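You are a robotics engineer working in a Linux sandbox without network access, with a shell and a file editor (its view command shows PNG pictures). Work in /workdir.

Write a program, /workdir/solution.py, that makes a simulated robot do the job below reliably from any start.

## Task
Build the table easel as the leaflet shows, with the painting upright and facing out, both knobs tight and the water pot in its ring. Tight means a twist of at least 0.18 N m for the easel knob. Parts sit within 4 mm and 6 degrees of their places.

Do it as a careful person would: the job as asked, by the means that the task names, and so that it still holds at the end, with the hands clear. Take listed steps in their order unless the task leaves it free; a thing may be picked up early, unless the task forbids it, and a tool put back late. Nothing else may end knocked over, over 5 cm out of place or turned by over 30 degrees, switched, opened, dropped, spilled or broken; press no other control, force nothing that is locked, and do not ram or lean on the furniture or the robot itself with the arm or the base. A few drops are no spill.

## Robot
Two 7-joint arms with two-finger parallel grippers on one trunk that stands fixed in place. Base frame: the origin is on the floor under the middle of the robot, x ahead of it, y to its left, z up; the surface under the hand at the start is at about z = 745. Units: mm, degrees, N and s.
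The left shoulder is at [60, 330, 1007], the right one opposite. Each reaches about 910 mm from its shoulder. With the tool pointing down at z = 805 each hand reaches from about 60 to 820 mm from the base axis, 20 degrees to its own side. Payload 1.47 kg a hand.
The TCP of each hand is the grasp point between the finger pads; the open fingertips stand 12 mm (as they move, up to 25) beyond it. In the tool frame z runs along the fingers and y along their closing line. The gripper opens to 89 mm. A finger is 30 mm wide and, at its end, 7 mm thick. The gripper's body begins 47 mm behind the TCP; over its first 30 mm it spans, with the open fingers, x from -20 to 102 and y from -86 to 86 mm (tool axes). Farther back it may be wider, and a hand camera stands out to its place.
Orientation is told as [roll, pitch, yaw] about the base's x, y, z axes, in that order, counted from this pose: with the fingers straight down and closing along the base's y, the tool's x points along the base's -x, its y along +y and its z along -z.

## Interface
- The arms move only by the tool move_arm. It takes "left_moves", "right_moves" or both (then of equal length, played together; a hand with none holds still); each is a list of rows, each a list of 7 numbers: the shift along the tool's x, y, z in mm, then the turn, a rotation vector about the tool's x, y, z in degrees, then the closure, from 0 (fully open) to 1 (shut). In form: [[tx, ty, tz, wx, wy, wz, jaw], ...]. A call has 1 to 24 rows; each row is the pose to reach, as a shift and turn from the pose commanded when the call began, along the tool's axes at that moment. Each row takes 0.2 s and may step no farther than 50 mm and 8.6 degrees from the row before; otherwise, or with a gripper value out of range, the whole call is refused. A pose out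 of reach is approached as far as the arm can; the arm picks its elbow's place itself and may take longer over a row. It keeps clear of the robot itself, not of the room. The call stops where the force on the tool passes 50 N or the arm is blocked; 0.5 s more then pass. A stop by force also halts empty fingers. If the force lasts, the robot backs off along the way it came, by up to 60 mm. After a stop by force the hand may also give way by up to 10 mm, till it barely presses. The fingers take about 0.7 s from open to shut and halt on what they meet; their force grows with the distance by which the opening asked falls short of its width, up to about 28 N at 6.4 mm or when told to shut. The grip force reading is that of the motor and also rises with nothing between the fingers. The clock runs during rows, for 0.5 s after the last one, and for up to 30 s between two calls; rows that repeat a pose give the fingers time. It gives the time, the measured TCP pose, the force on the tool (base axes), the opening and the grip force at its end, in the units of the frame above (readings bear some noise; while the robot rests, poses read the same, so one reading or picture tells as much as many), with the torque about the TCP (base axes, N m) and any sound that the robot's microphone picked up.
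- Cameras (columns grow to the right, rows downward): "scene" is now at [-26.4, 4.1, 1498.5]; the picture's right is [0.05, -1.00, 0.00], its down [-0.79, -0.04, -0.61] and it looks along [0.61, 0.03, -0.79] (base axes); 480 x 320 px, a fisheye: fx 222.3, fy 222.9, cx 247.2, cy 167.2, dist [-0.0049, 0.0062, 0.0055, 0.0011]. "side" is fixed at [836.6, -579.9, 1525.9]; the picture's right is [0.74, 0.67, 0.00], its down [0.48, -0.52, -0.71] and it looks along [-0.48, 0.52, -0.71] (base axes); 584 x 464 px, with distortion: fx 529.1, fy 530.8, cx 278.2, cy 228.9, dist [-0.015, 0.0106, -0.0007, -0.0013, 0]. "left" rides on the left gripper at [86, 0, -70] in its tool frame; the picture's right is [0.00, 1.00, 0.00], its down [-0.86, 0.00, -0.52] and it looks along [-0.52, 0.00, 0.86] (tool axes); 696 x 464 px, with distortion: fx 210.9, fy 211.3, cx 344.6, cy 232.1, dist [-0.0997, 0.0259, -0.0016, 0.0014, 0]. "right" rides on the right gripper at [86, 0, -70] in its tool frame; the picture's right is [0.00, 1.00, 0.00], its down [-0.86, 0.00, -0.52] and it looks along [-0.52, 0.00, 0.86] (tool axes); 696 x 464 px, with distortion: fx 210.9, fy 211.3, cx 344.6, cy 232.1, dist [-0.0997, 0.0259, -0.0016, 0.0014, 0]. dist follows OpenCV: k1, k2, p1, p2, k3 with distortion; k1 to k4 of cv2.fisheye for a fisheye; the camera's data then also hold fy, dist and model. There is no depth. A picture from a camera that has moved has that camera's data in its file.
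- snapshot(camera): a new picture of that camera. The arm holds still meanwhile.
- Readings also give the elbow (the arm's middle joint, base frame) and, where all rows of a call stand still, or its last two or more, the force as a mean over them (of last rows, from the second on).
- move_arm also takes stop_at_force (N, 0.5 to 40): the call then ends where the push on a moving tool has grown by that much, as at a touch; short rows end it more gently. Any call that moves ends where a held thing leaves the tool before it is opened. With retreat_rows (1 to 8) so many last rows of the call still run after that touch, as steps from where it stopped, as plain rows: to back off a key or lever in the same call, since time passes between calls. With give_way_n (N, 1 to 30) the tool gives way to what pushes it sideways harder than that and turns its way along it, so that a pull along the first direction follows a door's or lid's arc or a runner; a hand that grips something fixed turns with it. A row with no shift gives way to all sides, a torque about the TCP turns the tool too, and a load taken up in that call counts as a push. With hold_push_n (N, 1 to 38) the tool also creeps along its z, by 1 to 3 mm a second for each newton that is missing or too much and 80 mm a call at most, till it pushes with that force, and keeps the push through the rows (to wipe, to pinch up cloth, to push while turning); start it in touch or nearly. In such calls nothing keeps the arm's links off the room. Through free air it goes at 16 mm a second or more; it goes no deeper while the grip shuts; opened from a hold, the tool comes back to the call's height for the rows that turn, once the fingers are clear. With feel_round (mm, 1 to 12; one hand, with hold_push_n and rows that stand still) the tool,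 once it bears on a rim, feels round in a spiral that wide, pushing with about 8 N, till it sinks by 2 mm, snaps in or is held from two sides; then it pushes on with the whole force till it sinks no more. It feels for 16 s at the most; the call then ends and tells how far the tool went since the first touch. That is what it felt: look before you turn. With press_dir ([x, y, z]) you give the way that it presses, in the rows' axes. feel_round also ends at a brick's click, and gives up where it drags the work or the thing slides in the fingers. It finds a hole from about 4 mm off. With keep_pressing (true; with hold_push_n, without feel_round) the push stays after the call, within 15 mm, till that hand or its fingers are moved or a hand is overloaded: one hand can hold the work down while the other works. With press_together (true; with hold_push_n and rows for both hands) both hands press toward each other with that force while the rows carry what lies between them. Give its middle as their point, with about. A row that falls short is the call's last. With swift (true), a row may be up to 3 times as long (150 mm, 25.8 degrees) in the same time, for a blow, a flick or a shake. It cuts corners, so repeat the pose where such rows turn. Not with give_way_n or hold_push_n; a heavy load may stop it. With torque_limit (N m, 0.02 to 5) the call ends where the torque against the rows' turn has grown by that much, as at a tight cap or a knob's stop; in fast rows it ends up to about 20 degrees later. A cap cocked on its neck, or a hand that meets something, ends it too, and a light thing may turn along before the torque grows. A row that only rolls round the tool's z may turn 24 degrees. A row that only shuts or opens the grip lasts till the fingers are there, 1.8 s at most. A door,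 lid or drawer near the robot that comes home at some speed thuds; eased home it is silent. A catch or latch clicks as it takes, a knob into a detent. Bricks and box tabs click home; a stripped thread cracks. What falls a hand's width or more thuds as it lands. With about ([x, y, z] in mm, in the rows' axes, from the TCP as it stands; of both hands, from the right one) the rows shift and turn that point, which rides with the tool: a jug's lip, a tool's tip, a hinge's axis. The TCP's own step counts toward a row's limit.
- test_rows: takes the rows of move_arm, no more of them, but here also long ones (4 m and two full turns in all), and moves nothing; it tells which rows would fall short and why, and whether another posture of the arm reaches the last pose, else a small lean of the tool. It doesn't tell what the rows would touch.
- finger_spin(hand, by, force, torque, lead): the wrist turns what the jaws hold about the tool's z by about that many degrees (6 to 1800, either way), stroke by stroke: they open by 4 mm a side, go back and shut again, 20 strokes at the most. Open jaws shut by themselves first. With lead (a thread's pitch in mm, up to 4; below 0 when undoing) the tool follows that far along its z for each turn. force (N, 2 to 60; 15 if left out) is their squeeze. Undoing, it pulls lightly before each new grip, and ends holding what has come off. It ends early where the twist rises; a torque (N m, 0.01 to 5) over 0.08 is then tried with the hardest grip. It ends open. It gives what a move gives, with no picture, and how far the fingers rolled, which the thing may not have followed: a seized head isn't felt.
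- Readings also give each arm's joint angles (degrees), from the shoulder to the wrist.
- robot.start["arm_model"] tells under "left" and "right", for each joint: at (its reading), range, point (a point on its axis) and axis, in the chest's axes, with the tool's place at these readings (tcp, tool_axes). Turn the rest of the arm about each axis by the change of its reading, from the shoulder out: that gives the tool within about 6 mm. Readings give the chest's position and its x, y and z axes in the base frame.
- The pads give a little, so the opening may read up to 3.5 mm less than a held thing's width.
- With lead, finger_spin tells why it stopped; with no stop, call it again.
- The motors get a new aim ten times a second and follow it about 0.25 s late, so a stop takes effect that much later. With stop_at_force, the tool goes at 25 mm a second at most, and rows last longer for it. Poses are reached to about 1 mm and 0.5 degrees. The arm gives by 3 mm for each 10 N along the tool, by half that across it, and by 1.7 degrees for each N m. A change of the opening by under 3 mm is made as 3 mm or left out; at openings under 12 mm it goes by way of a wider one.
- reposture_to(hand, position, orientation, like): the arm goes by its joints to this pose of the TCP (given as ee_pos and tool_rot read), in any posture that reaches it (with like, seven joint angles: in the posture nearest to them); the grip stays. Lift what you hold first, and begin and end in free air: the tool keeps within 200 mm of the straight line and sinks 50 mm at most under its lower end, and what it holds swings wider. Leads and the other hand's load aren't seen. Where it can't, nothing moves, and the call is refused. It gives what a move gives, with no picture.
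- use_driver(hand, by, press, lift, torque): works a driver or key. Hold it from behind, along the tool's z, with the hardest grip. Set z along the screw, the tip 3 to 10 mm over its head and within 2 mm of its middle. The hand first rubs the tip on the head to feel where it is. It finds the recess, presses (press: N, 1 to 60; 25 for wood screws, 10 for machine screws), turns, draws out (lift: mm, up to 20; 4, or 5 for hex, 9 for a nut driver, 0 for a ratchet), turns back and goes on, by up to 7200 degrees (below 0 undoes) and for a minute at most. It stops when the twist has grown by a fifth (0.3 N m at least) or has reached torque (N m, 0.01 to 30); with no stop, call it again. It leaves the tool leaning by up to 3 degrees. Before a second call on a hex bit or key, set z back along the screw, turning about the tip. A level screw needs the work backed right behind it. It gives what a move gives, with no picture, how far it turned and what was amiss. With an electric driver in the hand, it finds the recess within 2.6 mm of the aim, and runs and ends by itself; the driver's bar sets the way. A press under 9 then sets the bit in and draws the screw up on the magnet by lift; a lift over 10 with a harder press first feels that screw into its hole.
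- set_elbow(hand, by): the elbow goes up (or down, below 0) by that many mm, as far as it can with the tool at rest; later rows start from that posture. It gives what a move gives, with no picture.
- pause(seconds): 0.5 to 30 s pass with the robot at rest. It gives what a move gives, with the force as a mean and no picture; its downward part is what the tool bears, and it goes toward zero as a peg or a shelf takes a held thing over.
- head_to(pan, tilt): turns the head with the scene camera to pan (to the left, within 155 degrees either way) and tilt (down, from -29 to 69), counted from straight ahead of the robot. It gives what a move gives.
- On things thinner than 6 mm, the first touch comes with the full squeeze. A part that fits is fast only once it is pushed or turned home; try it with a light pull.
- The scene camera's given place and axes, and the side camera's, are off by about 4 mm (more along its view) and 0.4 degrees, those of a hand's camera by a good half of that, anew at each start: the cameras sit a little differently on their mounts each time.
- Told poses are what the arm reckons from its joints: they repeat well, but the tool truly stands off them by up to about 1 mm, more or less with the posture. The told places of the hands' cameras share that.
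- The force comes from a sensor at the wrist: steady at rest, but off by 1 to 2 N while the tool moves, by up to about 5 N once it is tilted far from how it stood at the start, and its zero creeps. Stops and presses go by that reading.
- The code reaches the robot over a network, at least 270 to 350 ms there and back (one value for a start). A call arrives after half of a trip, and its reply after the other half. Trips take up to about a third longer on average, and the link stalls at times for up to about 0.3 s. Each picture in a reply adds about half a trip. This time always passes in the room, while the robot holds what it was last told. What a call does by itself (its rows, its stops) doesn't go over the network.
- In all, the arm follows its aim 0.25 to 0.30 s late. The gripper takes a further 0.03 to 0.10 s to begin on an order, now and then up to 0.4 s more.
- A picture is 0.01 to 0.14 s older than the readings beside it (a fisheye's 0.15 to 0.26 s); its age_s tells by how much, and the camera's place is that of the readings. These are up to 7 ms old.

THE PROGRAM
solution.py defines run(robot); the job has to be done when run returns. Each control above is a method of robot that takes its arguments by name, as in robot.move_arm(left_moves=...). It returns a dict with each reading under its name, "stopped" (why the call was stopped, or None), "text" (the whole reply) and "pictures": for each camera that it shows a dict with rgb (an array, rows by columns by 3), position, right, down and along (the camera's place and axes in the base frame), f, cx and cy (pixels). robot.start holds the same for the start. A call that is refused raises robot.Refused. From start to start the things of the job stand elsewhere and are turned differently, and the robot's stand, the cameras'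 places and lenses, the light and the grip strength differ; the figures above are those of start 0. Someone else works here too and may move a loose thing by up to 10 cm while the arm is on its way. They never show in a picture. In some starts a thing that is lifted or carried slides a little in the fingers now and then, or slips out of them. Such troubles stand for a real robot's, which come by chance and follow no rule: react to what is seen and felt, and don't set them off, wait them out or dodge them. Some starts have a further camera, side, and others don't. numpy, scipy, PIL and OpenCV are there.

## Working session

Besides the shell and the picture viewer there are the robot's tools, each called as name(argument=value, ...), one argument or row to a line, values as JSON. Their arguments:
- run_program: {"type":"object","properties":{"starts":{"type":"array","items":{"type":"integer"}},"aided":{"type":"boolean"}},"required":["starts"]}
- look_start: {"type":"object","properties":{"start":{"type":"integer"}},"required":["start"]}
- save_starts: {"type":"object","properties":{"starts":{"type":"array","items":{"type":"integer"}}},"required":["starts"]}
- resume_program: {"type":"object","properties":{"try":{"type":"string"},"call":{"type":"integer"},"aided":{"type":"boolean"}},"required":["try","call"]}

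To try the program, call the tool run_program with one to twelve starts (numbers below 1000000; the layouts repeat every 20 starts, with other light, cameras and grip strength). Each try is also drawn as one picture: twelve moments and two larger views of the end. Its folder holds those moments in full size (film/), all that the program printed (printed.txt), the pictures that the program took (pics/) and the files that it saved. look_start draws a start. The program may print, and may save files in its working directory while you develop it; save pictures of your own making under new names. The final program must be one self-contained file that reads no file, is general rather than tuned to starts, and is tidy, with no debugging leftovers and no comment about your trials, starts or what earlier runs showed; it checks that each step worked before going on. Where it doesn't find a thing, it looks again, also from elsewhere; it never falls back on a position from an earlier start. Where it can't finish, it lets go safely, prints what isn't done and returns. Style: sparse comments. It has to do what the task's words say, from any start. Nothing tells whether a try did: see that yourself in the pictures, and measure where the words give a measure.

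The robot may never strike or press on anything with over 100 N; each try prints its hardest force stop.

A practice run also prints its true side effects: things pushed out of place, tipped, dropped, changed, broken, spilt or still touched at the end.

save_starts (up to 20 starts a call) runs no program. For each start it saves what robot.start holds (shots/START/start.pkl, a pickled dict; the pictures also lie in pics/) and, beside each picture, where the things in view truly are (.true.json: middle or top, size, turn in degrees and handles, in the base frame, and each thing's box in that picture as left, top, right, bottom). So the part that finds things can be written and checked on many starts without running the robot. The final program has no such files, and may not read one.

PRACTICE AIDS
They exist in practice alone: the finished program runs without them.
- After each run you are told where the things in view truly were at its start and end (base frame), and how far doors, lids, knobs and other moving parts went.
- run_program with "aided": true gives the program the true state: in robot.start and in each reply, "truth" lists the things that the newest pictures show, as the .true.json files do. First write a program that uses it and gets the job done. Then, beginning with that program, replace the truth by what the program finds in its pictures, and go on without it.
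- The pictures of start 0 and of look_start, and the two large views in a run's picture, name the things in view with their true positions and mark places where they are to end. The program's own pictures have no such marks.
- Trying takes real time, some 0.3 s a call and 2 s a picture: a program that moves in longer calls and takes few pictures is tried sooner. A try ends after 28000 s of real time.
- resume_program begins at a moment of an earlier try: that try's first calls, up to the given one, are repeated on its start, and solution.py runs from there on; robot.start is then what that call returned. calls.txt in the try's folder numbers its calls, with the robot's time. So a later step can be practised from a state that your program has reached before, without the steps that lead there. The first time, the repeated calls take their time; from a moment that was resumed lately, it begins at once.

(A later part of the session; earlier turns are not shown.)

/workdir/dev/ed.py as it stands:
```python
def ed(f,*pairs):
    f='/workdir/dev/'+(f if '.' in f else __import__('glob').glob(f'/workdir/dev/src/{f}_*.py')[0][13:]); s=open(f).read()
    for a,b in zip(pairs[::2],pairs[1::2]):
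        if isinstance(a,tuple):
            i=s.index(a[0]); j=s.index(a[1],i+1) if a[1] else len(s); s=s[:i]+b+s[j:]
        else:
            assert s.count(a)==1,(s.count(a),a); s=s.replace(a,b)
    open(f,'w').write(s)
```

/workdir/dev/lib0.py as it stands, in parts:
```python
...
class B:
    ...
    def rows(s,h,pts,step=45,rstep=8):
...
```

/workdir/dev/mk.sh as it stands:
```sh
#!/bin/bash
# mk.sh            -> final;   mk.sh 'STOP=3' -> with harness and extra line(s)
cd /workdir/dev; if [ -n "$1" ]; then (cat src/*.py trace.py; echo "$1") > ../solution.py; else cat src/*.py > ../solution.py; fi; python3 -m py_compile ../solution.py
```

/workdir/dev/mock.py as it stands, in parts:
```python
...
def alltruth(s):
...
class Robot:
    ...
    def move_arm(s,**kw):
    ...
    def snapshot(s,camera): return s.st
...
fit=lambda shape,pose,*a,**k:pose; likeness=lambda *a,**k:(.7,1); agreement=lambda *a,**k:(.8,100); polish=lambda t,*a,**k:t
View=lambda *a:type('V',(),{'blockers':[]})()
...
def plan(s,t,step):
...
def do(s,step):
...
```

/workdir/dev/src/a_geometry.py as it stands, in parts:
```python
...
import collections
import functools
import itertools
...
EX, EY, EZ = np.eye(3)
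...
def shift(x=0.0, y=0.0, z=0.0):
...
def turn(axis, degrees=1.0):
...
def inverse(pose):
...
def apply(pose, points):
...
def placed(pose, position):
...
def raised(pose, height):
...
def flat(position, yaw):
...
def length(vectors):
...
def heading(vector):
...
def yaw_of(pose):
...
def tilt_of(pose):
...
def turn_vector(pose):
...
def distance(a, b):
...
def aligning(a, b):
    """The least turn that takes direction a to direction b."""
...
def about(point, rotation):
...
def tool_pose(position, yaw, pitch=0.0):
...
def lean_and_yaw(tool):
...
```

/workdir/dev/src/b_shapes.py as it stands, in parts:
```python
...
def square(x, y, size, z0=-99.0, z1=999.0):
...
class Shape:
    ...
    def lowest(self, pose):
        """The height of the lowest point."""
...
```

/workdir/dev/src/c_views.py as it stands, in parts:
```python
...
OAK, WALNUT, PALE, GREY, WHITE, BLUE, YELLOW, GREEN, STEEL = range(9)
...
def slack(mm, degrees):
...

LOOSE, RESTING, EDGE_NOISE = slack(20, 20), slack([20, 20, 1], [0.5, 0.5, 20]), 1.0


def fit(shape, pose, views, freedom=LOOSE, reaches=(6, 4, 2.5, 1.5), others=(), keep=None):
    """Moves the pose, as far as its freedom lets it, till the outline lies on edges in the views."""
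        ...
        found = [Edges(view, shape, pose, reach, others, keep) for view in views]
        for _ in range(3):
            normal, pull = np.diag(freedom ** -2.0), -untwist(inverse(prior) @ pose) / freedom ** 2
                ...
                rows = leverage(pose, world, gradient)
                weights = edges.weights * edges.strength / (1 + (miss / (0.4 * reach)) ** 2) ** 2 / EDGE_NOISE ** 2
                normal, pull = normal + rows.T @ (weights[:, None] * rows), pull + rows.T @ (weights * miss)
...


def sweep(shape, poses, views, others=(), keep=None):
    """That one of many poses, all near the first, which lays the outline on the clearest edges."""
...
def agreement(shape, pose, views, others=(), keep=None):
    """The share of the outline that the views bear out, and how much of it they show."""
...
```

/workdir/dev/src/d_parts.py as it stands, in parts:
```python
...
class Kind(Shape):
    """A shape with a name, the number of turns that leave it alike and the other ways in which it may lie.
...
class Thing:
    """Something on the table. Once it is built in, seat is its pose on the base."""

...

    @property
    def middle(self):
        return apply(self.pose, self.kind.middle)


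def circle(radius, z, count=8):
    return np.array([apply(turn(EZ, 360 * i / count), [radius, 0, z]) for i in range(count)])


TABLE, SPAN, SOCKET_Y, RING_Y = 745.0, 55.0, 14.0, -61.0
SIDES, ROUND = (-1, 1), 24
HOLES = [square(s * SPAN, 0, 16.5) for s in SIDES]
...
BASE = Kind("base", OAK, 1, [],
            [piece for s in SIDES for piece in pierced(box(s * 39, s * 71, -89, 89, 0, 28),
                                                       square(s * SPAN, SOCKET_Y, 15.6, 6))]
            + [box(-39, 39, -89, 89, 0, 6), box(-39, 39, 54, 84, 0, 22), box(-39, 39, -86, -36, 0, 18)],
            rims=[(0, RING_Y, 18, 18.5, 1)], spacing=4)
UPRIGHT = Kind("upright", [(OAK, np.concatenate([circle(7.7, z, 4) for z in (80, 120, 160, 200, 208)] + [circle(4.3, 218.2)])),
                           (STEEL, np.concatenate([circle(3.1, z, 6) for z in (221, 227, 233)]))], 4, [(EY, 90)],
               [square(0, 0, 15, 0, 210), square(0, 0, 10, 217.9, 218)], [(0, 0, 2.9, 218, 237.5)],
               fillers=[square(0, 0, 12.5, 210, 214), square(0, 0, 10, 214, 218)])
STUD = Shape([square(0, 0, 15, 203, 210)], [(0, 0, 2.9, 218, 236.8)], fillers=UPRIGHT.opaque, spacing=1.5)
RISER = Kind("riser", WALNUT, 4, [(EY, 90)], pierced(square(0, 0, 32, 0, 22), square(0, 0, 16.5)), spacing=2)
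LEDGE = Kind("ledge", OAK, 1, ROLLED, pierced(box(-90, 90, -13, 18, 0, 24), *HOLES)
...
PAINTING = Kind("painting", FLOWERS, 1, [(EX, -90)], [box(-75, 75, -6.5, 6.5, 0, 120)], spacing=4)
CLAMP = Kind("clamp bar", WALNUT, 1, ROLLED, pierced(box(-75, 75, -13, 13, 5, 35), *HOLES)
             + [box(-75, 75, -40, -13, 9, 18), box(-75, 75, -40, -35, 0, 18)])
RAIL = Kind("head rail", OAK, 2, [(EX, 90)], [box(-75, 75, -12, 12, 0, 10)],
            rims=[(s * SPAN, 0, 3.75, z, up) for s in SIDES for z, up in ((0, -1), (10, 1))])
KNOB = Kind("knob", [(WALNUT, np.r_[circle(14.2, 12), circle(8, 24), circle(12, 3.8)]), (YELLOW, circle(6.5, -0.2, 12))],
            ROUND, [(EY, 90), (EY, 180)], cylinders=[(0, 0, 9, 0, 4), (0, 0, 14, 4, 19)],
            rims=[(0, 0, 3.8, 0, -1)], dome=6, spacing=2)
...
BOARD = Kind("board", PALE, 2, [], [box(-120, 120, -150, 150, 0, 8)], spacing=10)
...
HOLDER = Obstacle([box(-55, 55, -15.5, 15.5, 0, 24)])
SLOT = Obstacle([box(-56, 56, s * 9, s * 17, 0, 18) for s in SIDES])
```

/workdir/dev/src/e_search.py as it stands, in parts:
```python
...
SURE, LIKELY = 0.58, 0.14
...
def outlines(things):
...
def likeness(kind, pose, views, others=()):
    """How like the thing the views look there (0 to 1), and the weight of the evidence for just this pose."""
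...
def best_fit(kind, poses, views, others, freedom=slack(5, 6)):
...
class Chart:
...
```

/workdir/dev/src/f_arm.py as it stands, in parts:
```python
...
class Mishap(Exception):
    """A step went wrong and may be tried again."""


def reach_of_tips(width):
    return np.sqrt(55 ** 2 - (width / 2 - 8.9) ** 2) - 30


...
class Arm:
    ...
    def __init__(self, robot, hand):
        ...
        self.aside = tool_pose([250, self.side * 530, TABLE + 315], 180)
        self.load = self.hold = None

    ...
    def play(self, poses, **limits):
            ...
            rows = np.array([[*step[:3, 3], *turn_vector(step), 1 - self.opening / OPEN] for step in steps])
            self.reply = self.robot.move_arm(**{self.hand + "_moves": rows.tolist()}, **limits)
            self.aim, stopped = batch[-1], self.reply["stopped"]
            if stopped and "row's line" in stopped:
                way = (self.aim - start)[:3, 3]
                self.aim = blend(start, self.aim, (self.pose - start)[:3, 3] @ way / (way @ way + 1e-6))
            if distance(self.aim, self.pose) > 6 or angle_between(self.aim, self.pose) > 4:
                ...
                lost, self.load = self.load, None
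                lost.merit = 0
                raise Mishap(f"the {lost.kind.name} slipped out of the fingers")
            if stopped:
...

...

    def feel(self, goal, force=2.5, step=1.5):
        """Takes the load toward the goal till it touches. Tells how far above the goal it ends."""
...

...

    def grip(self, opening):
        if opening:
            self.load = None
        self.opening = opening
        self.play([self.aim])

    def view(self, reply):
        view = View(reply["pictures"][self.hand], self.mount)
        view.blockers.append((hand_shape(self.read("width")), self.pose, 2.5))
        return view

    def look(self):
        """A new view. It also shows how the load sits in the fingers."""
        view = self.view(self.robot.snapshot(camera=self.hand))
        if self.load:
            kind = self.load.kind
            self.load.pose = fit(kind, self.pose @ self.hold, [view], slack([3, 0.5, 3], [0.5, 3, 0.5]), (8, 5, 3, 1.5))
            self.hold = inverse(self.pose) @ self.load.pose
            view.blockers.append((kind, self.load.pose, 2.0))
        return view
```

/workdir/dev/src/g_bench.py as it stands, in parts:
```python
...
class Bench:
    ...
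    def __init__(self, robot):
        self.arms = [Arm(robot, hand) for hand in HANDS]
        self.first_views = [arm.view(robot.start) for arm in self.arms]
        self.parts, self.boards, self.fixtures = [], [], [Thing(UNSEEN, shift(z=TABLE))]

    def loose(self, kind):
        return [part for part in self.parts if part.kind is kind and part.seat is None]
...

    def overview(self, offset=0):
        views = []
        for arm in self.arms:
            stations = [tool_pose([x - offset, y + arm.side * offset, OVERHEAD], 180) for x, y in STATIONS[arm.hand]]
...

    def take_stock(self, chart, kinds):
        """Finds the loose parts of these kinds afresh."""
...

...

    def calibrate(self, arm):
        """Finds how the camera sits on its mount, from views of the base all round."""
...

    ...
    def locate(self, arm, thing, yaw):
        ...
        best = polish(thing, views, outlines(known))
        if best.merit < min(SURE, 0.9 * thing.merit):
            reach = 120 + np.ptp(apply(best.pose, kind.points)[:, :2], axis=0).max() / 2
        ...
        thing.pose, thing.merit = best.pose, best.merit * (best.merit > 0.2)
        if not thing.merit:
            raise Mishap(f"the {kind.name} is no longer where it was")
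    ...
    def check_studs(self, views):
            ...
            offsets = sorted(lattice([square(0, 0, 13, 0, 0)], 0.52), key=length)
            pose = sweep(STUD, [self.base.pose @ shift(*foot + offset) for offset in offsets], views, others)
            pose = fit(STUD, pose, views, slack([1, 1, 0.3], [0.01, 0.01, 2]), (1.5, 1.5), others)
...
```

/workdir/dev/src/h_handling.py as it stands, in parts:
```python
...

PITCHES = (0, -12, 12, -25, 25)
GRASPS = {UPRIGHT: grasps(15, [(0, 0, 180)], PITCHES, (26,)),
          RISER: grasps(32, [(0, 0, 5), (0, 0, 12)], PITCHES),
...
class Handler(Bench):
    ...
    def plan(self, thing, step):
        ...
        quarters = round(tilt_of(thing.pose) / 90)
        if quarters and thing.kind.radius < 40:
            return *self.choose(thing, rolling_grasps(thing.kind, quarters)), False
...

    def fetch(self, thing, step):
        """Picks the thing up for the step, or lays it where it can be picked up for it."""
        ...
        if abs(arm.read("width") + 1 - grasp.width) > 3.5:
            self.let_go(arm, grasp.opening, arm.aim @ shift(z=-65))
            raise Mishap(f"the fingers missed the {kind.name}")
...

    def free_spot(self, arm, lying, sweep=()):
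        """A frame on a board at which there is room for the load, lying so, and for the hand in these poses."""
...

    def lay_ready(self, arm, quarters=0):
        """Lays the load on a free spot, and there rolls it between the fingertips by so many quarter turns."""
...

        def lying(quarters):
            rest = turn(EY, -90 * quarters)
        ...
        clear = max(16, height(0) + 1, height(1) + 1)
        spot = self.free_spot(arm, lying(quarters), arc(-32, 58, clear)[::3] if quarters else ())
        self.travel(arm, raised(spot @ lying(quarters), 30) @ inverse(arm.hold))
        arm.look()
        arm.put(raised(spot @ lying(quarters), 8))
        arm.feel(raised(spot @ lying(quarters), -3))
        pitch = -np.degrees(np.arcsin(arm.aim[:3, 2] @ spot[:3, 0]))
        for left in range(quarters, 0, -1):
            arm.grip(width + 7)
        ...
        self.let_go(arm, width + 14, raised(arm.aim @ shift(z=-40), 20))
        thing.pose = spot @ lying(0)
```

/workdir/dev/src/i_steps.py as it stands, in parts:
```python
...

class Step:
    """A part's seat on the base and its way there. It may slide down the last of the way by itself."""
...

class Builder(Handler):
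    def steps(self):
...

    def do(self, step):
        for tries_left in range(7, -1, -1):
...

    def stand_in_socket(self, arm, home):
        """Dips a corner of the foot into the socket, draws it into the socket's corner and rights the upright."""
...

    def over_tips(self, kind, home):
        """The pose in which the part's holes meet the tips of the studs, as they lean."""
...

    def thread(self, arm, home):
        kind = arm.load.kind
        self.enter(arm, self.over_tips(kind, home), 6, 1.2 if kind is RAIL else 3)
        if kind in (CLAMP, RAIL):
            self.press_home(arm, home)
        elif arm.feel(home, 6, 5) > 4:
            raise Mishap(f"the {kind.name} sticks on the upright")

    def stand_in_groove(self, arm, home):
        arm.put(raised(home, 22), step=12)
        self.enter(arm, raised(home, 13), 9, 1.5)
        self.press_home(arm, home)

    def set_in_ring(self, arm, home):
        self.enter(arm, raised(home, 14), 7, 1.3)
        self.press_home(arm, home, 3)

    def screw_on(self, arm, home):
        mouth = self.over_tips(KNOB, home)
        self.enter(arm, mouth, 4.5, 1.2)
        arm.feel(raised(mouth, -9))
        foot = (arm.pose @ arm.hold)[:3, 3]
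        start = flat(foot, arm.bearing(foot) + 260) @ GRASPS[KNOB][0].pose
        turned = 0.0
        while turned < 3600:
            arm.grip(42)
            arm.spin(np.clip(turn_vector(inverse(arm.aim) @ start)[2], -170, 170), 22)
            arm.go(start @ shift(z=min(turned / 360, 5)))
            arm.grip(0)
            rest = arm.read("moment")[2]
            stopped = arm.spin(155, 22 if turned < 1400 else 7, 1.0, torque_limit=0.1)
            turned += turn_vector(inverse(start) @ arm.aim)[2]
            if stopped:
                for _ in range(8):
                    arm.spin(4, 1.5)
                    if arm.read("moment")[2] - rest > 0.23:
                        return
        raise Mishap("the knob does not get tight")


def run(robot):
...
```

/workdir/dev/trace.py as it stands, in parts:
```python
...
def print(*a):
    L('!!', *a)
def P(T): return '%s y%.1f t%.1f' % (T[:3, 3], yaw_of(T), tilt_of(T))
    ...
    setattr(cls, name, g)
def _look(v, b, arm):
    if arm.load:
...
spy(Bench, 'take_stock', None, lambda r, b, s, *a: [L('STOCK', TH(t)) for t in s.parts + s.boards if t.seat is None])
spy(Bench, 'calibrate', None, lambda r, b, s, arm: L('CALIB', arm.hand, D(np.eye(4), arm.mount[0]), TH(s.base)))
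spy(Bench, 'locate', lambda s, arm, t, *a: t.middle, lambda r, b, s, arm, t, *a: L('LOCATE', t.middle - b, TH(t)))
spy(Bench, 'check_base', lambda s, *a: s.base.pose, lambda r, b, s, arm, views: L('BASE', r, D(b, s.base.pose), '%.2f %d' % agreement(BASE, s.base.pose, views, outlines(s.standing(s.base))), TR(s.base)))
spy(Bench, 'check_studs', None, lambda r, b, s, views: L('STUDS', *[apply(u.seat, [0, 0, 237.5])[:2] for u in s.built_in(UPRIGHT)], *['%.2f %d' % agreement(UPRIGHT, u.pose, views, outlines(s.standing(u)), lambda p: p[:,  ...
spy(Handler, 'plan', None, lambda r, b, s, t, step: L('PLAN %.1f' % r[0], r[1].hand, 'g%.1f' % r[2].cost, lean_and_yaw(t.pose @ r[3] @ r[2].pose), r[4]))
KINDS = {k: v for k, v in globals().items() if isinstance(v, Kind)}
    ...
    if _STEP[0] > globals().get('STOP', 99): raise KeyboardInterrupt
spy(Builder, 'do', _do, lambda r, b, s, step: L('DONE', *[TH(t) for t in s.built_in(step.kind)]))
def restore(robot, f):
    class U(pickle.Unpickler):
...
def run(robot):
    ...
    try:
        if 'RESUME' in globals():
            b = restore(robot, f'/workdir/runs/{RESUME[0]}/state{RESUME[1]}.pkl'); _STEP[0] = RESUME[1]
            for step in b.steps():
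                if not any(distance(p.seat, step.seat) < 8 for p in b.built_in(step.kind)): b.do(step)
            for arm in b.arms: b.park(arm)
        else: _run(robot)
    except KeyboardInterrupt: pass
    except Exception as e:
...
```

View /workdir/pics/ov.png

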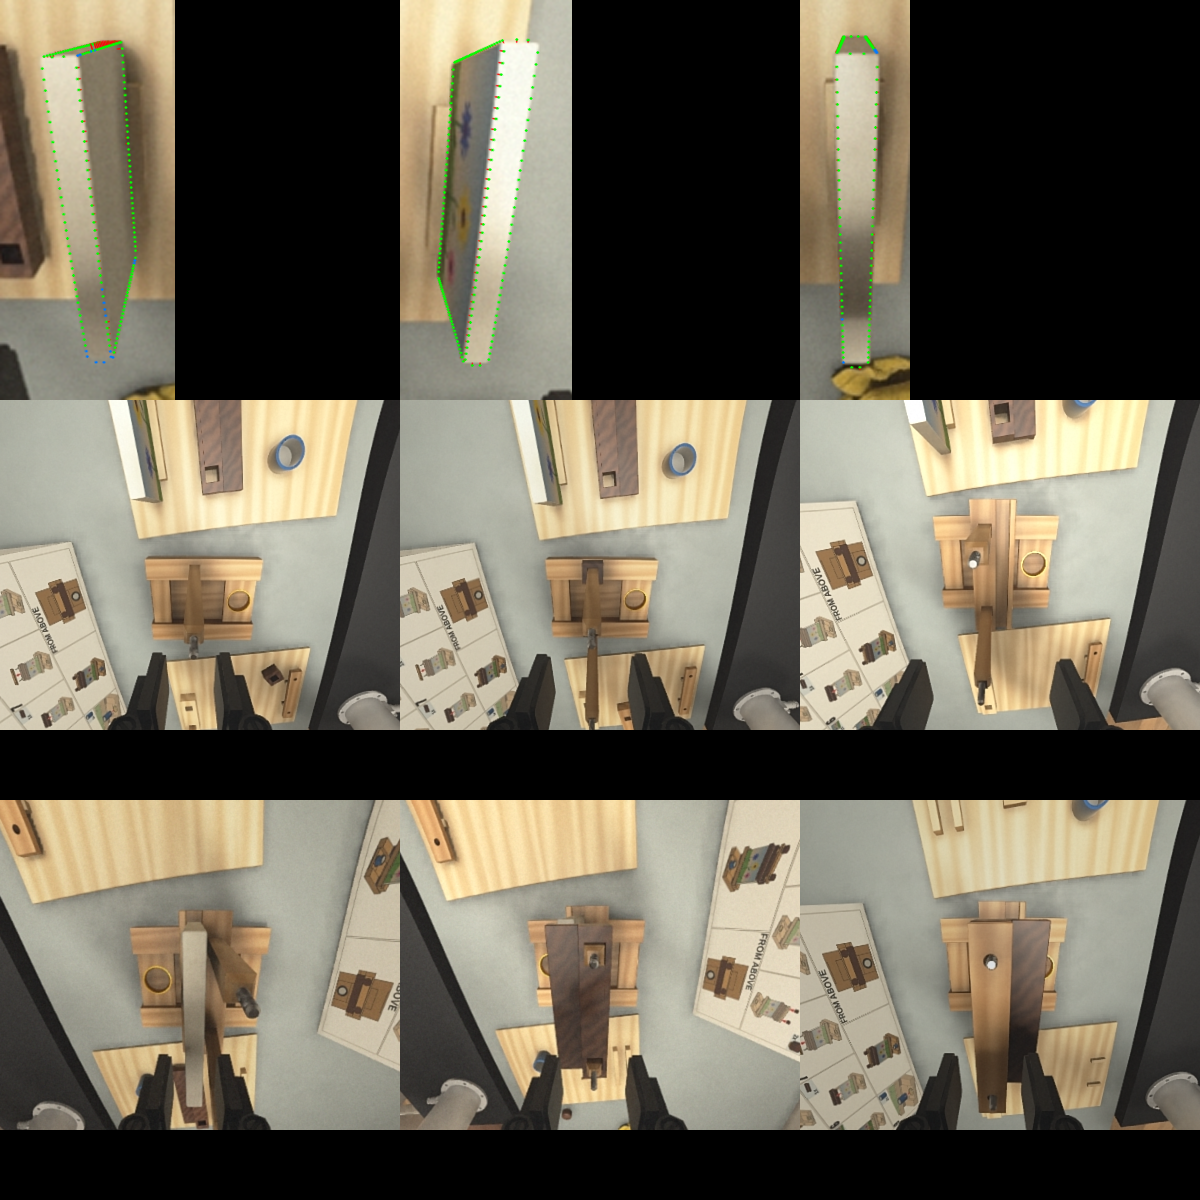

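```bash
cd /workdir/dev; cat > p1.py <<'E'
from ed import ed
ed('d', ('UPRIGHT = Kind','STUD ='), '''UPRIGHT = Kind("upright",
               [(OAK, np.concatenate([circle(7.7, z, 4) for z in (80, 120, 160, 200, 208)] + [circle(4.3, 218.2)])),
                (STEEL, np.concatenate([circle(3.1, z, 6) for z in (221, 227, 233)]))], 4, [(EY, 90)],
               [square(0, 0, 15, 0, 210), square(0, 0, 10, 217.9, 218)], [(0, 0, 2.9, 218, 237)],
               fillers=[square(0, 0, 12.5, 210, 214), square(0, 0, 10, 214, 218)])
''', '''    @property
    def middle(self):
        return apply(self.pose, self.kind.middle)
''', '''    @property
    def middle(self):
        return apply(self.pose, self.kind.middle)

    def settle(self, pose):
        """Takes on a pose that was seen. A round thing can't rest with a slight lean."""
        self.pose, axis = pose, pose[:3, 2]
        if self.kind.fold == ROUND and abs(axis[2]) > 0.99:
            self.pose = about(self.middle, aligning(axis, np.sign(axis[2]) * EZ)) @ pose
''')
ed('c', 'LOOSE, RESTING, EDGE_NOISE = slack(20, 20), slack([20, 20, 1], [0.5, 0.5, 20]), 1.0\n\n\n', '', 'freedom=LOOSE', 'freedom=slack(20, 20)', ' ** 2) ** 2 / EDGE_NOISE ** 2', ' ** 2) ** 2')
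ed('f', '''    """A step went wrong and may be tried again."""
''', '''    """A step went wrong and may be tried again."""


class Defeat(Exception):
    """A step can't be done."""
''', 'self.load = self.hold = None', 'self.load = self.hold = self.sighting = None',
'''            self.reply = self.robot.move_arm(**{self.hand + "_moves": rows.tolist()}, **limits)
''', '''            try:
                self.reply = self.robot.move_arm(**{self.hand + "_moves": rows.tolist()}, **limits)
            except self.robot.Refused as refusal:
                raise Mishap(f"a move of the {self.hand} hand was refused") from refusal
''', '''                lost.merit = 0
''', '''                lost.pose = self.pose @ self.hold
                lost.pose = raised(lost.pose, TABLE + 8 - lost.kind.lowest(lost.pose))
''', 'force=2.5, step=1.5', 'force=2.5, step=2.0',
('    def grip(self', ''), '''    def grip(self, opening):
        if opening and self.load:
            self.load.pose, self.load = self.pose @ self.hold, None
        self.opening = min(opening, OPEN)
        self.play([self.aim])

    def let_go(self, opening, *retreat):
        self.grip(opening)
        self.go(*retreat, step=20)

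    def take(self, thing, hold):
        self.load, self.hold, self.sighting = thing, hold, None
        self.look()

    def look(self, reply=None):
        view = View((reply or self.robot.snapshot(camera=self.hand))["pictures"][self.hand], self.mount)
        hand = hand_shape(self.read("width")), self.pose
        if self.load:
            self.follow_load(view, [hand])
            view.blockers.append((self.load.kind, self.load.pose, 2.5))
        view.blockers.append((*hand, 2.5))
        return view

    def follow_load(self, view, hand):
        """If the load no longer shows where it did when it was taken, finds how it has slid in the fingers."""
        kind, freedom = self.load.kind, slack([3, 0.3, 3], [0.3, 2, 0.3])

        def share(pose):
            return agreement(kind, pose, [view], hand)[0]

        if not self.sighting:
            pose = fit(kind, self.pose @ self.hold, [view], freedom, (5, 3, 1.5), hand)
            self.sighting = inverse(view.pose) @ pose, share(pose)
        before, clearness = view.pose @ self.sighting[0], self.sighting[1]
        if share(before) < 0.82 * clearness:
            starts = [fit(kind, raised(before, -drop), [view], 1.7 * freedom, (12, 7), hand) for drop in (0, 6, 12)]
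            slid = best_fit(kind, [before] + starts, [view], hand, freedom).pose
            if share(slid) > max(0.85 * clearness, share(before) + 0.08):
                self.hold = self.hold @ inverse(before) @ slid
                self.sighting = inverse(view.pose) @ slid, clearness
        self.load.pose = self.pose @ self.hold
''')
ed('g', 'arm.view(robot.start)', 'arm.look(robot.start)',
'''        self.parts, self.boards, self.fixtures = [], [], [Thing(UNSEEN, shift(z=TABLE))]
''','''        self.parts, self.boards, self.fixtures = [], [], [Thing(UNSEEN, shift(z=TABLE))]
        self.station_shifts = itertools.cycle((0, 45, -45))
''',
'''    def overview(self, offset=0):
        views = []
''','''    def overview(self):
        """Views of the whole table, each time from other places."""
        views, offset = [], next(self.station_shifts)
''',
('    def take_stock','    def calibrate'), '''    def take_stock(self, chart, kinds, fallen=False):
        """Finds the loose parts of these kinds afresh."""
        stale = [part for kind in kinds for part in self.loose(kind)]
        self.parts = [part for part in self.parts if part not in stale]
        for kind in kinds:
            rests = kind.rests if fallen or kind.radius < SMALL else kind.rests[:1]
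            self.parts += chart.find(kind, KIT[kind] - len(self.built_in(kind)), self.parts, rests)

    def survey(self):
        for arm in self.arms:
            self.park(arm)
        views = self.overview()
        self.parts = []
        self.take_stock(Chart(views, *AREA, TABLE), (BASE, UPRIGHT, PAINTING))
        self.fixtures = find_leaflet(self.first_views + views)
        for arm in reversed(self.arms):
            self.calibrate(arm)
        chart = Chart(views, *AREA, TABLE)
        self.boards = [Thing(BOARD, flat([*board.middle[:2], TABLE], yaw_of(board.pose)))
                       for board in chart.find(BOARD, 2, [], BOARD.rests)]
        self.take_stock(chart, (UPRIGHT, PAINTING))
        self.parts += [Thing(SLOT, painting.pose) for painting in self.loose(PAINTING)]
        for a, b in itertools.combinations([upright.middle for upright in self.loose(UPRIGHT)], 2):
            self.parts.append(Thing(HOLDER, flat([*(a + b)[:2] / 2, TABLE + 8], heading(a - b))))
        self.take_stock(chart, list(KIT)[3:])
        self.fixtures += chart.cloth()
        return True

''',
('        if best.merit < min(SURE','        if not thing.merit'), '''        if best.merit < SURE or kind.fold == ROUND:
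            reach = 130 + kind.radius
            chart = Chart(views, middle[:2] - reach, middle[:2] + reach, TABLE)
            chart.top[:] = 1
            found = [polish(other, views, outlines(known)) for other in chart.find(kind, 1, known, kind.rests)]
            best = max([best] + found, key=lambda other: other.merit)
        thing.settle(best.pose)
        thing.merit = best.merit * (best.merit > 0.2)
''',
'''            pose = sweep(STUD,''','''            if agreement(STUD, upright.pose, views, others)[1] < 20:
                continue
            pose = sweep(STUD,''')
ed('d','SIDES, ROUND = (-1, 1), 24','SIDES, ROUND, SMALL = (-1, 1), 24, 40')
ed('h', '''PITCHES = (0''', '''def side_grasps(width, z):
    """Grasps for a post that lies on the table."""
    return [Grasp(tool_pose([0, 0, z], 0, pitch) @ turn(EZ, yaw) @ shift(z=beyond - reach_of_tips(width)),
                  width, width + 20, 4.0)
            for pitch, beyond in ((50, -5), (65, -1), (80, 3)) for yaw in (0, 180)]


PITCHES = (0''', '[(0, 0, 180)], PITCHES, (26,)),','[(0, 0, 180)], PITCHES, (26,)) + side_grasps(15, 150) + side_grasps(15, 110),',
'thing.kind.radius < 40','thing.kind.radius < SMALL',
('    def fetch','    def free_spot'), '''    def inspect(self, thing, step):
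        """Looks closely at the thing with the hand that is likely to take it."""
        _, arm, grasp, alike, _ = self.plan(thing, step)
        return self.locate(arm, thing, lean_and_yaw(thing.pose @ alike @ grasp.pose)[3])

    def fetch(self, thing, step, views):
        """Picks the thing up for the step, or lays it where it can be picked up for it."""
        kind, others = thing.kind, outlines(self.standing(thing))
        cost, arm, grasp, alike, ready = self.plan(thing, step)
        if cost >= 100:
            raise Mishap(f"no hand can get at the {kind.name}")
        thing.pose, arm.opening = thing.pose @ alike, grasp.opening
        self.travel(arm, thing.pose @ grasp.pose @ shift(z=-65))
        views = views + [arm.look()]
        thing.settle(fit(kind, thing.pose, views, slack(3, 3), (4, 2.5, 1.5), others))
        if likeness(kind, thing.pose, views[-1:], others)[0] < 0.4 * thing.merit:
            raise Mishap(f"the {kind.name} has moved")
        tool = thing.pose @ grasp.pose
        arm.go(tool @ shift(z=-55))
        arm.go(tool, step=5, stop_at_force=5)
        if distance(arm.pose, tool) < 4:
            arm.grip(0)
        if abs(arm.read("width") + 0.5 - grasp.width) > 3.5:
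            arm.let_go(grasp.opening, arm.aim @ shift(z=-65))
            raise Mishap(f"the fingers missed the {kind.name}")
        arm.take(thing, inverse(grasp.pose @ shift(*(inverse(tool) @ arm.pose)[:3, 3] * [1, 0, 1])))
        lifts = np.array([raised(arm.aim, height) for height in range(45, 230, 20)])
        free = self.gaps(arm, lifts, self.cover(arm))[0].min(1) > 0
        arm.go(lifts[free.argmax()], step=12)
        if not ready:
            self.lay_ready(arm)

''',
('    def lay_ready','        def lying'), '''    def lay_ready(self, arm):
        """Lays the load on a free spot. A small thing that lies wrong is there rolled upright between the fingertips."""
        thing, kind, width = arm.load, arm.load.kind, arm.read("width")
        quarters = 2 - round(tilt_of(arm.hold) / 90)
        rolls = quarters * (kind.radius < SMALL)

''', 'if quarters else ())','if rolls else ())','''        arm.put(raised(spot @ lying(quarters), 8))
        arm.feel(raised(spot @ lying(quarters), -3))
''','''        arm.put(raised(spot @ lying(quarters), 12))
        arm.feel(raised(spot @ lying(quarters), -12))
''','range(quarters, 0, -1)','range(rolls, 0, -1)','self.let_go(arm, ','arm.let_go(','thing.pose = spot @ lying(0)','thing.pose = spot @ lying(quarters - rolls)')
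ed('i', ('class Step','class Builder'), '''TRIES, TIGHT, TIGHT_ENOUGH, STROKE = 9, 0.25, 0.2, 155.0


class Step:
    """A part's seat on the base and its way there. It may slide down the last of the way by itself."""

    def __init__(self, kind, place, method, *corners, slide=0.0):
        self.kind, self.seat, self.method, self.slide = kind, shift(*place), method, slide
        corners = np.array((corners or ((0, 0, STUD_TIP + 22 - place[2]),)) + ((0, 0, 0),), float)
        self.way = np.concatenate([np.linspace(a, b, int(length(b - a) / 12) + 2) for a, b in zip(corners, corners[1:])])
        self.over_studs = corners[0, 2] + place[2] > STUD_TIP
        self.part, self.misses = None, 0


def persist(action, *arguments):
    """Repeats an action till it tells that it is done."""
    reason = "the part could not be taken as needed"
    for _ in range(TRIES):
        try:
            if action(*arguments):
                return
        except Mishap as mishap:
            reason = str(mishap)
            print(f"Held up: {reason}.")
    raise Defeat(reason)


''',
('    def do(self','    def stand_in_socket'), '''    def build(self):
        persist(self.survey)
        for step in self.steps():
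            persist(self.attempt, step)

    def attempt(self, step):
        if not any(arm.load for arm in self.arms):
            part = step.part or self.pick_out(step)
            felt_home, step.part, step.misses = step.part, None, 0
            views = self.inspect(part, step)
            if felt_home and self.accept(part, step):
                return True
            self.fetch(part, step, views)
        return any(self.deliver(arm, step) for arm in self.arms if arm.load)

    def pick_out(self, step):
        lost = [kind for kind in (BASE, step.kind) if not any(part.merit for part in self.loose(kind))]
        if lost:
            self.take_stock(Chart(self.overview(), *AREA, TABLE), lost, fallen=True)
            self.move_base(self.base.pose)
        if not self.loose(step.kind):
            raise Mishap(f"no {step.kind.name} is to be seen")
        home = (self.base.pose @ step.seat)[:3, 3]
        return min(self.loose(step.kind), key=lambda part: (not part.merit, length(part.middle - home)))

    def deliver(self, arm, step):
        part, width = arm.load, arm.read("width")
        costs, heights = self.place_costs(arm, part, Grasp(inverse(arm.hold), width, width, 0), step)
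        if costs.min() >= 100 or step.misses >= 3 and part.kind not in (UPRIGHT, PAINTING):
            self.lay_ready(arm)
            return False
        seat, height = step.seat @ part.kind.alike[costs.argmin()], heights[costs.argmin()]
        ready = self.base.pose @ shift(*step.way[0]) @ seat
        views = []
        if step.over_studs:
            offsets = (-40, 55), (-40, -55), (20, 60), (20, -60), (-90, 50), (-90, -50), (70, 60), (70, -60)
            views = self.look_from(arm, [ready @ inverse(arm.hold) @ shift(*offset) for offset in offsets], 2)
        self.travel(arm, ready @ inverse(arm.hold))
        views.append(arm.look())
        if not self.check_base(arm, views):
            raise Mishap("the base has moved")
        if step.over_studs:
            self.check_studs(views)
        top = arm.aim[2, 3] + 30 * (not step.over_studs)
        try:
            step.misses += 1
            step.method(arm, raised(self.base.pose @ seat, height))
            arm.load, step.part = None, part
        finally:
            if not arm.load:
                arm.grip(width + 12)
            arm.go(raised(arm.aim, top - arm.aim[2, 3]), step=15)
        part.pose = self.base.pose @ seat
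        return self.confirm(arm, part, step)

    def confirm(self, arm, part, step):
        """Looks from above and from the front whether the part has stayed on its seat."""
        views, arm.opening = [arm.look()], OPEN
        views += self.look_from(arm, [shift(*self.base.pose[:3, 1] * y) @ arm.aim for y in (-110, -70, 90)], 1)
        self.check_base(arm, views)
        others = outlines(self.standing(part))
        seen = best_fit(part.kind, [self.base.pose @ step.seat], views, others, slack(1.5, 1.5))
        rival = polish(seen, views, others)
        seen = rival if rival.merit > 1.25 * seen.merit else seen
        part.settle(seen.pose)
        if seen.merit < LIKELY or not self.accept(part, step):
            raise Mishap(f"the {part.kind.name} is not seen on its seat")
        return True

    def accept(self, part, step):
        """Counts the part as built in if it is on its seat. Only the painting is free to sit beside it."""
        error = inverse(self.base.pose @ step.seat) @ part.pose
        offset = (apply(error, part.kind.middle) - part.kind.middle) / (3 if part.kind is PAINTING else 7, 6, 6)
        if np.abs(offset).max() < 1 and tilt_of(error) < 4.5 + 150 / part.kind.radius:
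            part.seat = step.seat
            self.move_base(self.base.pose)
        return part.seat is not None

    @staticmethod
    def enter(arm, mouth, depth, scatter):
        """Lowers the load through a narrow mouth; where it bears on the rim, lifts it and tries beside."""
        clear = 10
        for offset in np.r_[np.zeros((1, 3)), circle(scatter, 0, 6)[[0, 3, 1, 4, 2, 5]]]:
            aimed = mouth @ shift(*offset)
            arm.put(raised(aimed, clear + 3), raised(aimed, clear))
            left = arm.feel(raised(aimed, -depth))
            if left < 2:
                return
            clear = max(left - depth, 0) + 3
            arm.go(raised(arm.aim, 5))
        raise Mishap(f"the {arm.load.kind.name} does not go in")

    @staticmethod
    def press_home(arm, home, force=4.0):
        """Lowers the load till it bears. That also tells how deep it sits in the fingers."""
        if (arm.pose @ arm.hold - home)[2, 3] > 20:
            arm.feel(raised(home, 10), 6, 5)
        above = arm.feel(raised(home, -18), force) - 18
        if not -16 < above < 9:
            raise Mishap(f"the {arm.load.kind.name} does not come to rest on its seat")
        arm.hold = inverse(arm.pose) @ raised(arm.pose @ arm.hold, -above)

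''',
('        for _ in range(3):','    def over_tips'), '''        for inside_by in (3.5, 6.5, 5):
            arm.put(at(9, -inside_by, 18), at(9, -inside_by, 12))
            arm.feel(at(9, -inside_by, -6), 2)
            up = apply(arm.aim @ arm.hold, corner)[2] - mouth[2, 3]
            arm.put(at(9, 0, up), *[at(lean, 2.5, up) for lean in (9, 6, 3, 1, 0)])
            if arm.feel(at(0, 1, up - 6), 3) < 2:
                return self.press_home(arm, home)
            arm.go(raised(arm.aim, 12))
        raise Mishap("the upright does not go into its socket")

''',
('    def thread',''), '''    def thread(self, arm, home):
        kind = arm.load.kind
        self.enter(arm, self.over_tips(kind, home), 8, 1.5 if kind is RAIL else 4)
        if kind in (CLAMP, RAIL):
            self.press_home(arm, home)
        elif arm.feel(home, 6, 5) > 4:
            raise Mishap(f"the {kind.name} sticks on the upright")

    def stand_in_groove(self, arm, home):
        arm.put(raised(home, 24), step=12)
        self.enter(arm, raised(home, 12), 8, 2)
        self.press_home(arm, home)

    def set_in_ring(self, arm, home):
        self.enter(arm, raised(home, 14), 7, 1.6)
        self.press_home(arm, home, 3)

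    def screw_on(self, arm, home):
        """Feels the rail's height with the knob, sets the knob on its stud and turns it, stroke by stroke."""
        knob, on_rail = arm.load, placed(home, apply(self.built_in(RAIL)[0].pose, [0, 0, 10]))
        arm.put(raised(on_rail, 32), raised(on_rail, 12))
        self.press_home(arm, on_rail, 2.5)
        arm.put(raised(on_rail, 25))
        self.enter(arm, self.over_tips(KNOB, home), 5, 1.5)
        foot = (arm.pose @ arm.hold)[:3, 3]
        start = flat(foot, arm.bearing(foot) + 260) @ GRASPS[KNOB][0].pose
        for stroke in range(26):
            arm.grip(42)
            arm.spin(np.clip(turn_vector(inverse(arm.aim) @ start)[2], -170, 170), 22)
            arm.go(start @ shift(z=min(1 + stroke * STROKE / 360, 6)))
            rest = arm.read("moment")[2]
            arm.grip(0)
            if arm.read("width") < 22:
                knob.merit = 0
                raise Mishap("the knob is no longer on its stud")
            if arm.spin(STROKE, 22, 1.0, torque_limit=0.1) and self.tighten(arm, rest) > TIGHT_ENOUGH:
                return
        raise Defeat("the knob does not get tight")

    @staticmethod
    def tighten(arm, rest):
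        """Turns on by small steps. Tells the greatest twist that was felt."""
        twists = [arm.read("moment")[2] - rest]
        while max(twists) < TIGHT and len(twists) < 10 and arm.roll < 125:
            arm.spin(5, 2)
            twists.append(arm.read("moment")[2] - rest)
        return max(twists)

    def withdraw(self):
        """Sets down what is still held and takes both hands away."""
        for arm in sorted(self.arms, key=lambda arm: -distance(arm.aim, arm.aside)):
            with contextlib.suppress(Mishap):
                if arm.load:
                    self.lay_ready(arm)
            with contextlib.suppress(Mishap):
                if arm.load:
                    height = arm.aim[2, 3] - TABLE
                    arm.go(raised(arm.aim, -height), step=4, stop_at_force=3)
                    arm.let_go(arm.read("width") + 12, placed(arm.aim, [*arm.aim[:2, 3], TABLE + height]))
            try:
                self.park(arm)
            except Mishap:
                arm.go(raised(arm.aim, max(OVERHEAD - arm.aim[2, 3], 1)), step=5, stop_at_force=4)


def run(robot):
    cv2.setNumThreads(1)
    builder = Builder(robot)
    try:
        builder.build()
        print("The easel is built.")
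    except (Defeat, Mishap) as trouble:
        missing = [kind.name for kind in list(KIT)[1:] for _ in range(KIT[kind] - len(builder.built_in(kind)))]
        print(f"Stopped, as {trouble}. Not in place: {', '.join(missing)}.")
    builder.withdraw()
''')
ed('a','import functools','import contextlib\nimport functools')
ed('trace.py', ('def _look','spy(Bench, \'calibrate\''), '''def _look(v, b, arm, view, hand):
    L('HELD', 'SLID ' + D(b, arm.hold) if b is not arm.hold else '', '%.2f/%.2f' % (agreement(arm.load.kind, view.pose @ arm.sighting[0], [view], hand)[0], arm.sighting[1]), TR(arm.load))
spy(Arm, 'follow_load', lambda arm, *a: arm.hold, _look)
spy(Bench, 'take_stock', None, lambda r, b, s, chart, kinds, **k: [L('STOCK', TH(t)) for kind in kinds for t in s.loose(kind)])
def _acc(s, part, step):
    e = inverse(s.base.pose @ step.seat) @ part.pose; L('ACCEPT?', apply(e, part.kind.middle) - part.kind.middle, 't%.1f' % tilt_of(e), 'merits %.2f %.2f' % _PM[0], TR(part))
_PM = [(0, 0)]
def polish(t, *a, _f=polish):
    r = _f(t, *a); _PM[0] = (t.merit, r.merit); return r
spy(Builder, 'accept', _acc)
''', ("spy(Bench, 'check_studs'","spy(Handler"), '''spy(Bench, 'check_studs', None, lambda r, b, s, views: L('STUDS', *[apply(u.seat, [0, 0, 237.5])[:2] for u in s.built_in(UPRIGHT)], *['%.2f %d' % agreement(STUD, u.pose, views, outlines(s.standing(u))) for u in s.built_in(UPRIGHT)]))
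''', ("spy(Builder, 'do'","def restore"), '''def persist(action, *a, _f=persist):
    if a:
        s, step = action.__self__, a[0]
        if any(distance(p.seat, step.seat) < 8 for p in s.built_in(step.kind)): return
        _do(s, step)
    elif 'RESUME' in globals(): return
    _f(action, *a)
    if a: L('DONE', *[TH(t) for t in s.built_in(step.kind)])
''', ("    try:\n        if 'RESUME'","    except KeyboardInterrupt"), '''    try:
        if 'RESUME' in globals():
            b = restore(robot, f'/workdir/runs/{RESUME[0]}/state{RESUME[1]}.pkl'); _STEP[0] = RESUME[1]
            Builder.__init__ = lambda s, robot: s.__dict__.update(b.__dict__)
        _run(robot)
''', "    L('!!', *a)", "    L('!!', *a); builtins.print(_N[0], str(a[0]).replace('Held up: ', '')[:110])")
E
python3 p1.py; ./mk.sh 'STOP=99'; cat mock.py mock2.py
```

```text
import glob,sys,pickle,time
import os; os.chdir('/workdir'); sys.path.insert(0,'/workdir'); from tr import truth
for _f in sorted(glob.glob('/workdir/dev/src/*.py')): exec(compile(open(_f).read(),_f,'exec'))
np.set_printoptions(suppress=True,linewidth=200,precision=0)
NM={'base':BASE,'upright':UPRIGHT,'painting':PAINTING,'ledge':LEDGE,'bar':CLAMP,'rail':RAIL,'block':RISER,'pot':POT,'knob':KNOB}
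def alltruth(s):
    T=truth(s)
    for f in glob.glob(f'/workdir/runs/01[23]_start{s}/*1.pkl'): T+=pickle.load(open(f,'rb'))['truth']
    return list({(t['name'],*t['centre']):t for t in T}.values())
class Robot:
    Refused=ZeroDivisionError
    def __init__(s,n):
        s.n=n; s.start=pickle.load(open(f'/workdir/shots/{n}/start.pkl','rb')); s.st=dict(s.start); s.t=0; s.warn=[]
    def move_arm(s,**kw):
        h='left' if 'left_moves' in kw else 'right'; arm=s.b.arms[h=='right']; a=arm.pose; roll=arm.roll; prev=np.eye(4)
        for r in kw[h+'_moves']:
            d=placed(turn(r[3:6]),r[:3]); assert distance(d,prev)<=50 and (angle_between(d,prev)<=8.6 or (angle_between(d,prev)<=24 and distance(d,prev)<1e-3)),(distance(d,prev),angle_between(d,prev)); prev=d
            p=a@d; _,ro,lim=arm.posture(p[None]); old=roll; roll+=wrap(ro[0]-roll)
            if s.t>12 and (abs(roll)>163 or lim[0,:4].max()>=1): s.warn.append((int(roll),int(lim[0].argmax())))
        s.t+=.2*len(kw[h+'_moves'])+.85
        st=s.st=dict(s.st); st[h+'_ee_pos']=p[:3,3]; st[h+'_tool_rot']=Rotation.from_matrix((p@DOWN)[:3,:3]).as_euler('xyz',degrees=True); st[h+'_joint angles']=[0]*6+[roll*arm.sense]
        st[h+'_width']=max(88.8*(1-r[6]),s.w if r[6]>.99 else 0); st['stopped']=None; return st
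    def snapshot(s,camera): return s.st
def survey(b):
    for arm in b.arms: b.park(arm)
    b.fixtures=[]
    for t in alltruth(R.n):
        n=t['name'].split()[-1]
        if n in NM:
            k=NM[n]; p=flat(t['centre'],t['yaw'])@turn(EY,round(t['tilt']/90)*90)@shift(*-k.middle); b.parts.append(Thing(k,p,.7))
        if n=='board': b.boards.append(Thing(BOARD,flat([*t['centre'][:2],745],t['yaw'])))
        if n=='leaflet': b.fixtures.append(Thing(LEAFLET,flat(t['centre'],t['yaw'])@shift(0,-96,-133)@turn(EX,62)))
        if n=='t-shirt': b.fixtures.append(Thing(Obstacle([box(-80,80,-90,115,0,75)]),shift(*t['centre'][:2],745)))
    b.fixtures+=[Thing(SLOT,p.pose) for p in b.loose(PAINTING)]
    a,c=[u.pose[:3,3] for u in b.loose(UPRIGHT)]; b.fixtures.append(Thing(HOLDER,flat([*(a+c)[:2]/2,753],heading(a-c))))
Bench.survey=survey
fit=lambda shape,pose,*a,**k:pose; likeness=lambda *a,**k:(.7,1); agreement=lambda *a,**k:(.8,100); polish=lambda t,*a,**k:t
View=lambda *a:type('V',(),{'blockers':[]})()
exec(open('/workdir/dev/mock2.py').read())
_plan=Handler.plan; _do=Builder.do; _pc=Builder.thread
def plan(s,t,step):
    r=_plan(s,t,step); R.w=r[2].width; R.pl.append('%s%.0f/%d%s'%(r[1].hand[0],r[0],180-tilt_of(t.pose@r[3]@r[2].pose),'' if r[4] else '*')); return r
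def do(s,step):
    R.pl=[]; R.warn=[]
    try: _do(s,step)
    finally: out.append(step.kind.name[:2]+':'+','.join(R.pl[1::2] or R.pl[:1])+(str(R.warn[0]) if R.warn else ''))
Handler.plan=plan; Builder.do=do
_init=Bench.__init__
def init(s,r): _init(s,r); r.b=s
Bench.__init__=init
import builtins
def print(*a): out.append('!'+' '.join(map(str,a))[-40:])
for n in map(int,sys.argv[1:] or range(20)):
    R=Robot(n); R.w=0; out=[]; t0=time.time()
    try: run(R)
    except Mishap as e: out.append('FAIL '+str(e))
    builtins.print(n,'%.0fs/%.0f'%(R.t,time.time()-t0),*dict.fromkeys(out) if len(out)>16 else out)
def screw_on(s,arm,home): arm.put(home)
Builder.screw_on=screw_on
```

```bash
cd /workdir/dev; cat > p1.py <<'E'
from ed import ed
ed('mock.py', "def alltruth(s):\n    T=truth(s)\n", "def alltruth(n):\n    s=n%20; T=truth(s)\n",
"    return list({(t['name'],*t['centre']):t for t in T}.values())\n", """    T=[dict(t) for t in {(t['name'],*t['centre']):t for t in T}.values()]
    for t in T:
        if n//20%2: t['centre']=[t['centre'][0],-t['centre'][1],t['centre'][2]]; t['yaw']=180-t['yaw']
        if n//40%2 and t['name'].endswith('base'): t['yaw']+=180
    return T
""", "shots/{n}/","shots/{n%20}/",
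("    b.fixtures+=[Thing(SLOT",""), '''    b.parts+=[Thing(SLOT,p.pose) for p in b.loose(PAINTING)]
    a,c=[u.pose[:3,3] for u in b.loose(UPRIGHT)]; b.parts.append(Thing(HOLDER,flat([*(a+c)[:2]/2,753],heading(a-c)))); return True
Bench.survey=survey
fit=lambda shape,pose,*a,**k:pose; likeness=lambda *a,**k:(.7,1); agreement=lambda *a,**k:(.8,100); polish=lambda t,*a,**k:t; sweep=lambda s,p,*a:p[0]
View=lambda *a:type('V',(),{'blockers':[]})()
Chart=lambda *a:type('C',(),{'top':np.zeros(1),'find':lambda *a:[]})()
Arm.follow_load=lambda a,*b:setattr(a.load,'pose',a.pose@a.hold)
Builder.screw_on=lambda s,arm,home: arm.put(home)
Builder.press_home=lambda s,arm,home,f=0: arm.put(home)
_plan=Handler.plan; _do=persist
def plan(s,t,step):
    r=_plan(s,t,step); R.w=r[2].width; R.pl.append('%s%.0f/%d%s'%(r[1].hand[0],r[0],180-tilt_of(t.pose@r[3]@r[2].pose),'' if r[4] else '*')); R.worst=max(R.worst,r[0]+50*(not r[4])); return r
def persist(f,*a):
    R.pl=[]; R.warn=[]; R.worst=0
    try: _do(f,*a)
    finally:
        if a and (R.warn or R.worst>9): out.append(a[0].kind.name[:2]+':'+','.join(R.pl[1::2][:3] or R.pl[:1])+(str(R.warn[0]) if R.warn else ''))
Handler.plan=plan
_init=Bench.__init__; _park=Bench.park
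def init(s,r): _init(s,r); r.b=s
def park(s,a):
    try: _park(s,a)
    except Mishap: out.append('PARK'); raise
Bench.__init__=init; Bench.park=park
import builtins
def print(*a): out.append('!'+' '.join(map(str,a))[9:60])
if __name__=='__main__':
  for n in eval(sys.argv[1]):
    R=Robot(n); R.w=0; out=[]; t0=time.time()
    run(R)
    if len(out)>1: builtins.print(n,*dict.fromkeys(o for o in out if 'is built' not in o),flush=True)
''')
E
python3 p1.py; (timeout 560 python3 mock.py 'range(20)' > m1.txt 2>&1 &  timeout 560 python3 mock.py 'range(60,80)' > m2.txt 2>&1; wait); tail -n 22 m1.txt m2.txt | cut -c1-230
```

```text
==> m1.txt <==
0 PARK
2 kn:r1/0*,r0/0
3 kn:r0/0*,l1/0
6 !there is no free way for the left hand. !as there is no free way for the left hand. Not in p
10 kn:l1/0*,r0/0
15 !there is no free way for the right hand.
16 kn:r0/15*,l0/0
19 !no hand can get at the knob. kn:r102/0*,r102/0*,r102/0* !as no hand can get at the knob. Not in place: water

==> m2.txt <==
  File "/workdir/dev/mock.py", line 67, in <module>
    run(R)
    ~~~^^^
  File "/workdir/dev/src/i_steps.py", line 245, in run
    builder.build()
    ~~~~~~~~~~~~~^^
  File "/workdir/dev/src/i_steps.py", line 46, in build
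    persist(self.survey)
    ~~~~~~~^^^^^^^^^^^^^
  File "/workdir/dev/mock.py", line 52, in persist
    try: _do(f,*a)
         ~~~^^^^^^
  File "/workdir/dev/src/i_steps.py", line 24, in persist
    if action(*arguments):
       ~~~~~~^^^^^^^^^^^^
  File "/workdir/dev/mock.py", line 31, in survey
    for t in alltruth(R.n):
             ~~~~~~~~^^^^^
  File "/workdir/dev/mock.py", line 11, in alltruth
    if n//20%2: t['centre']=[t['centre'][0],-t['centre'][1],t['centre'][2]]; t['yaw']=180-t['yaw']
                                                                                          ~^^^^^^^
KeyError: 'yaw'
```

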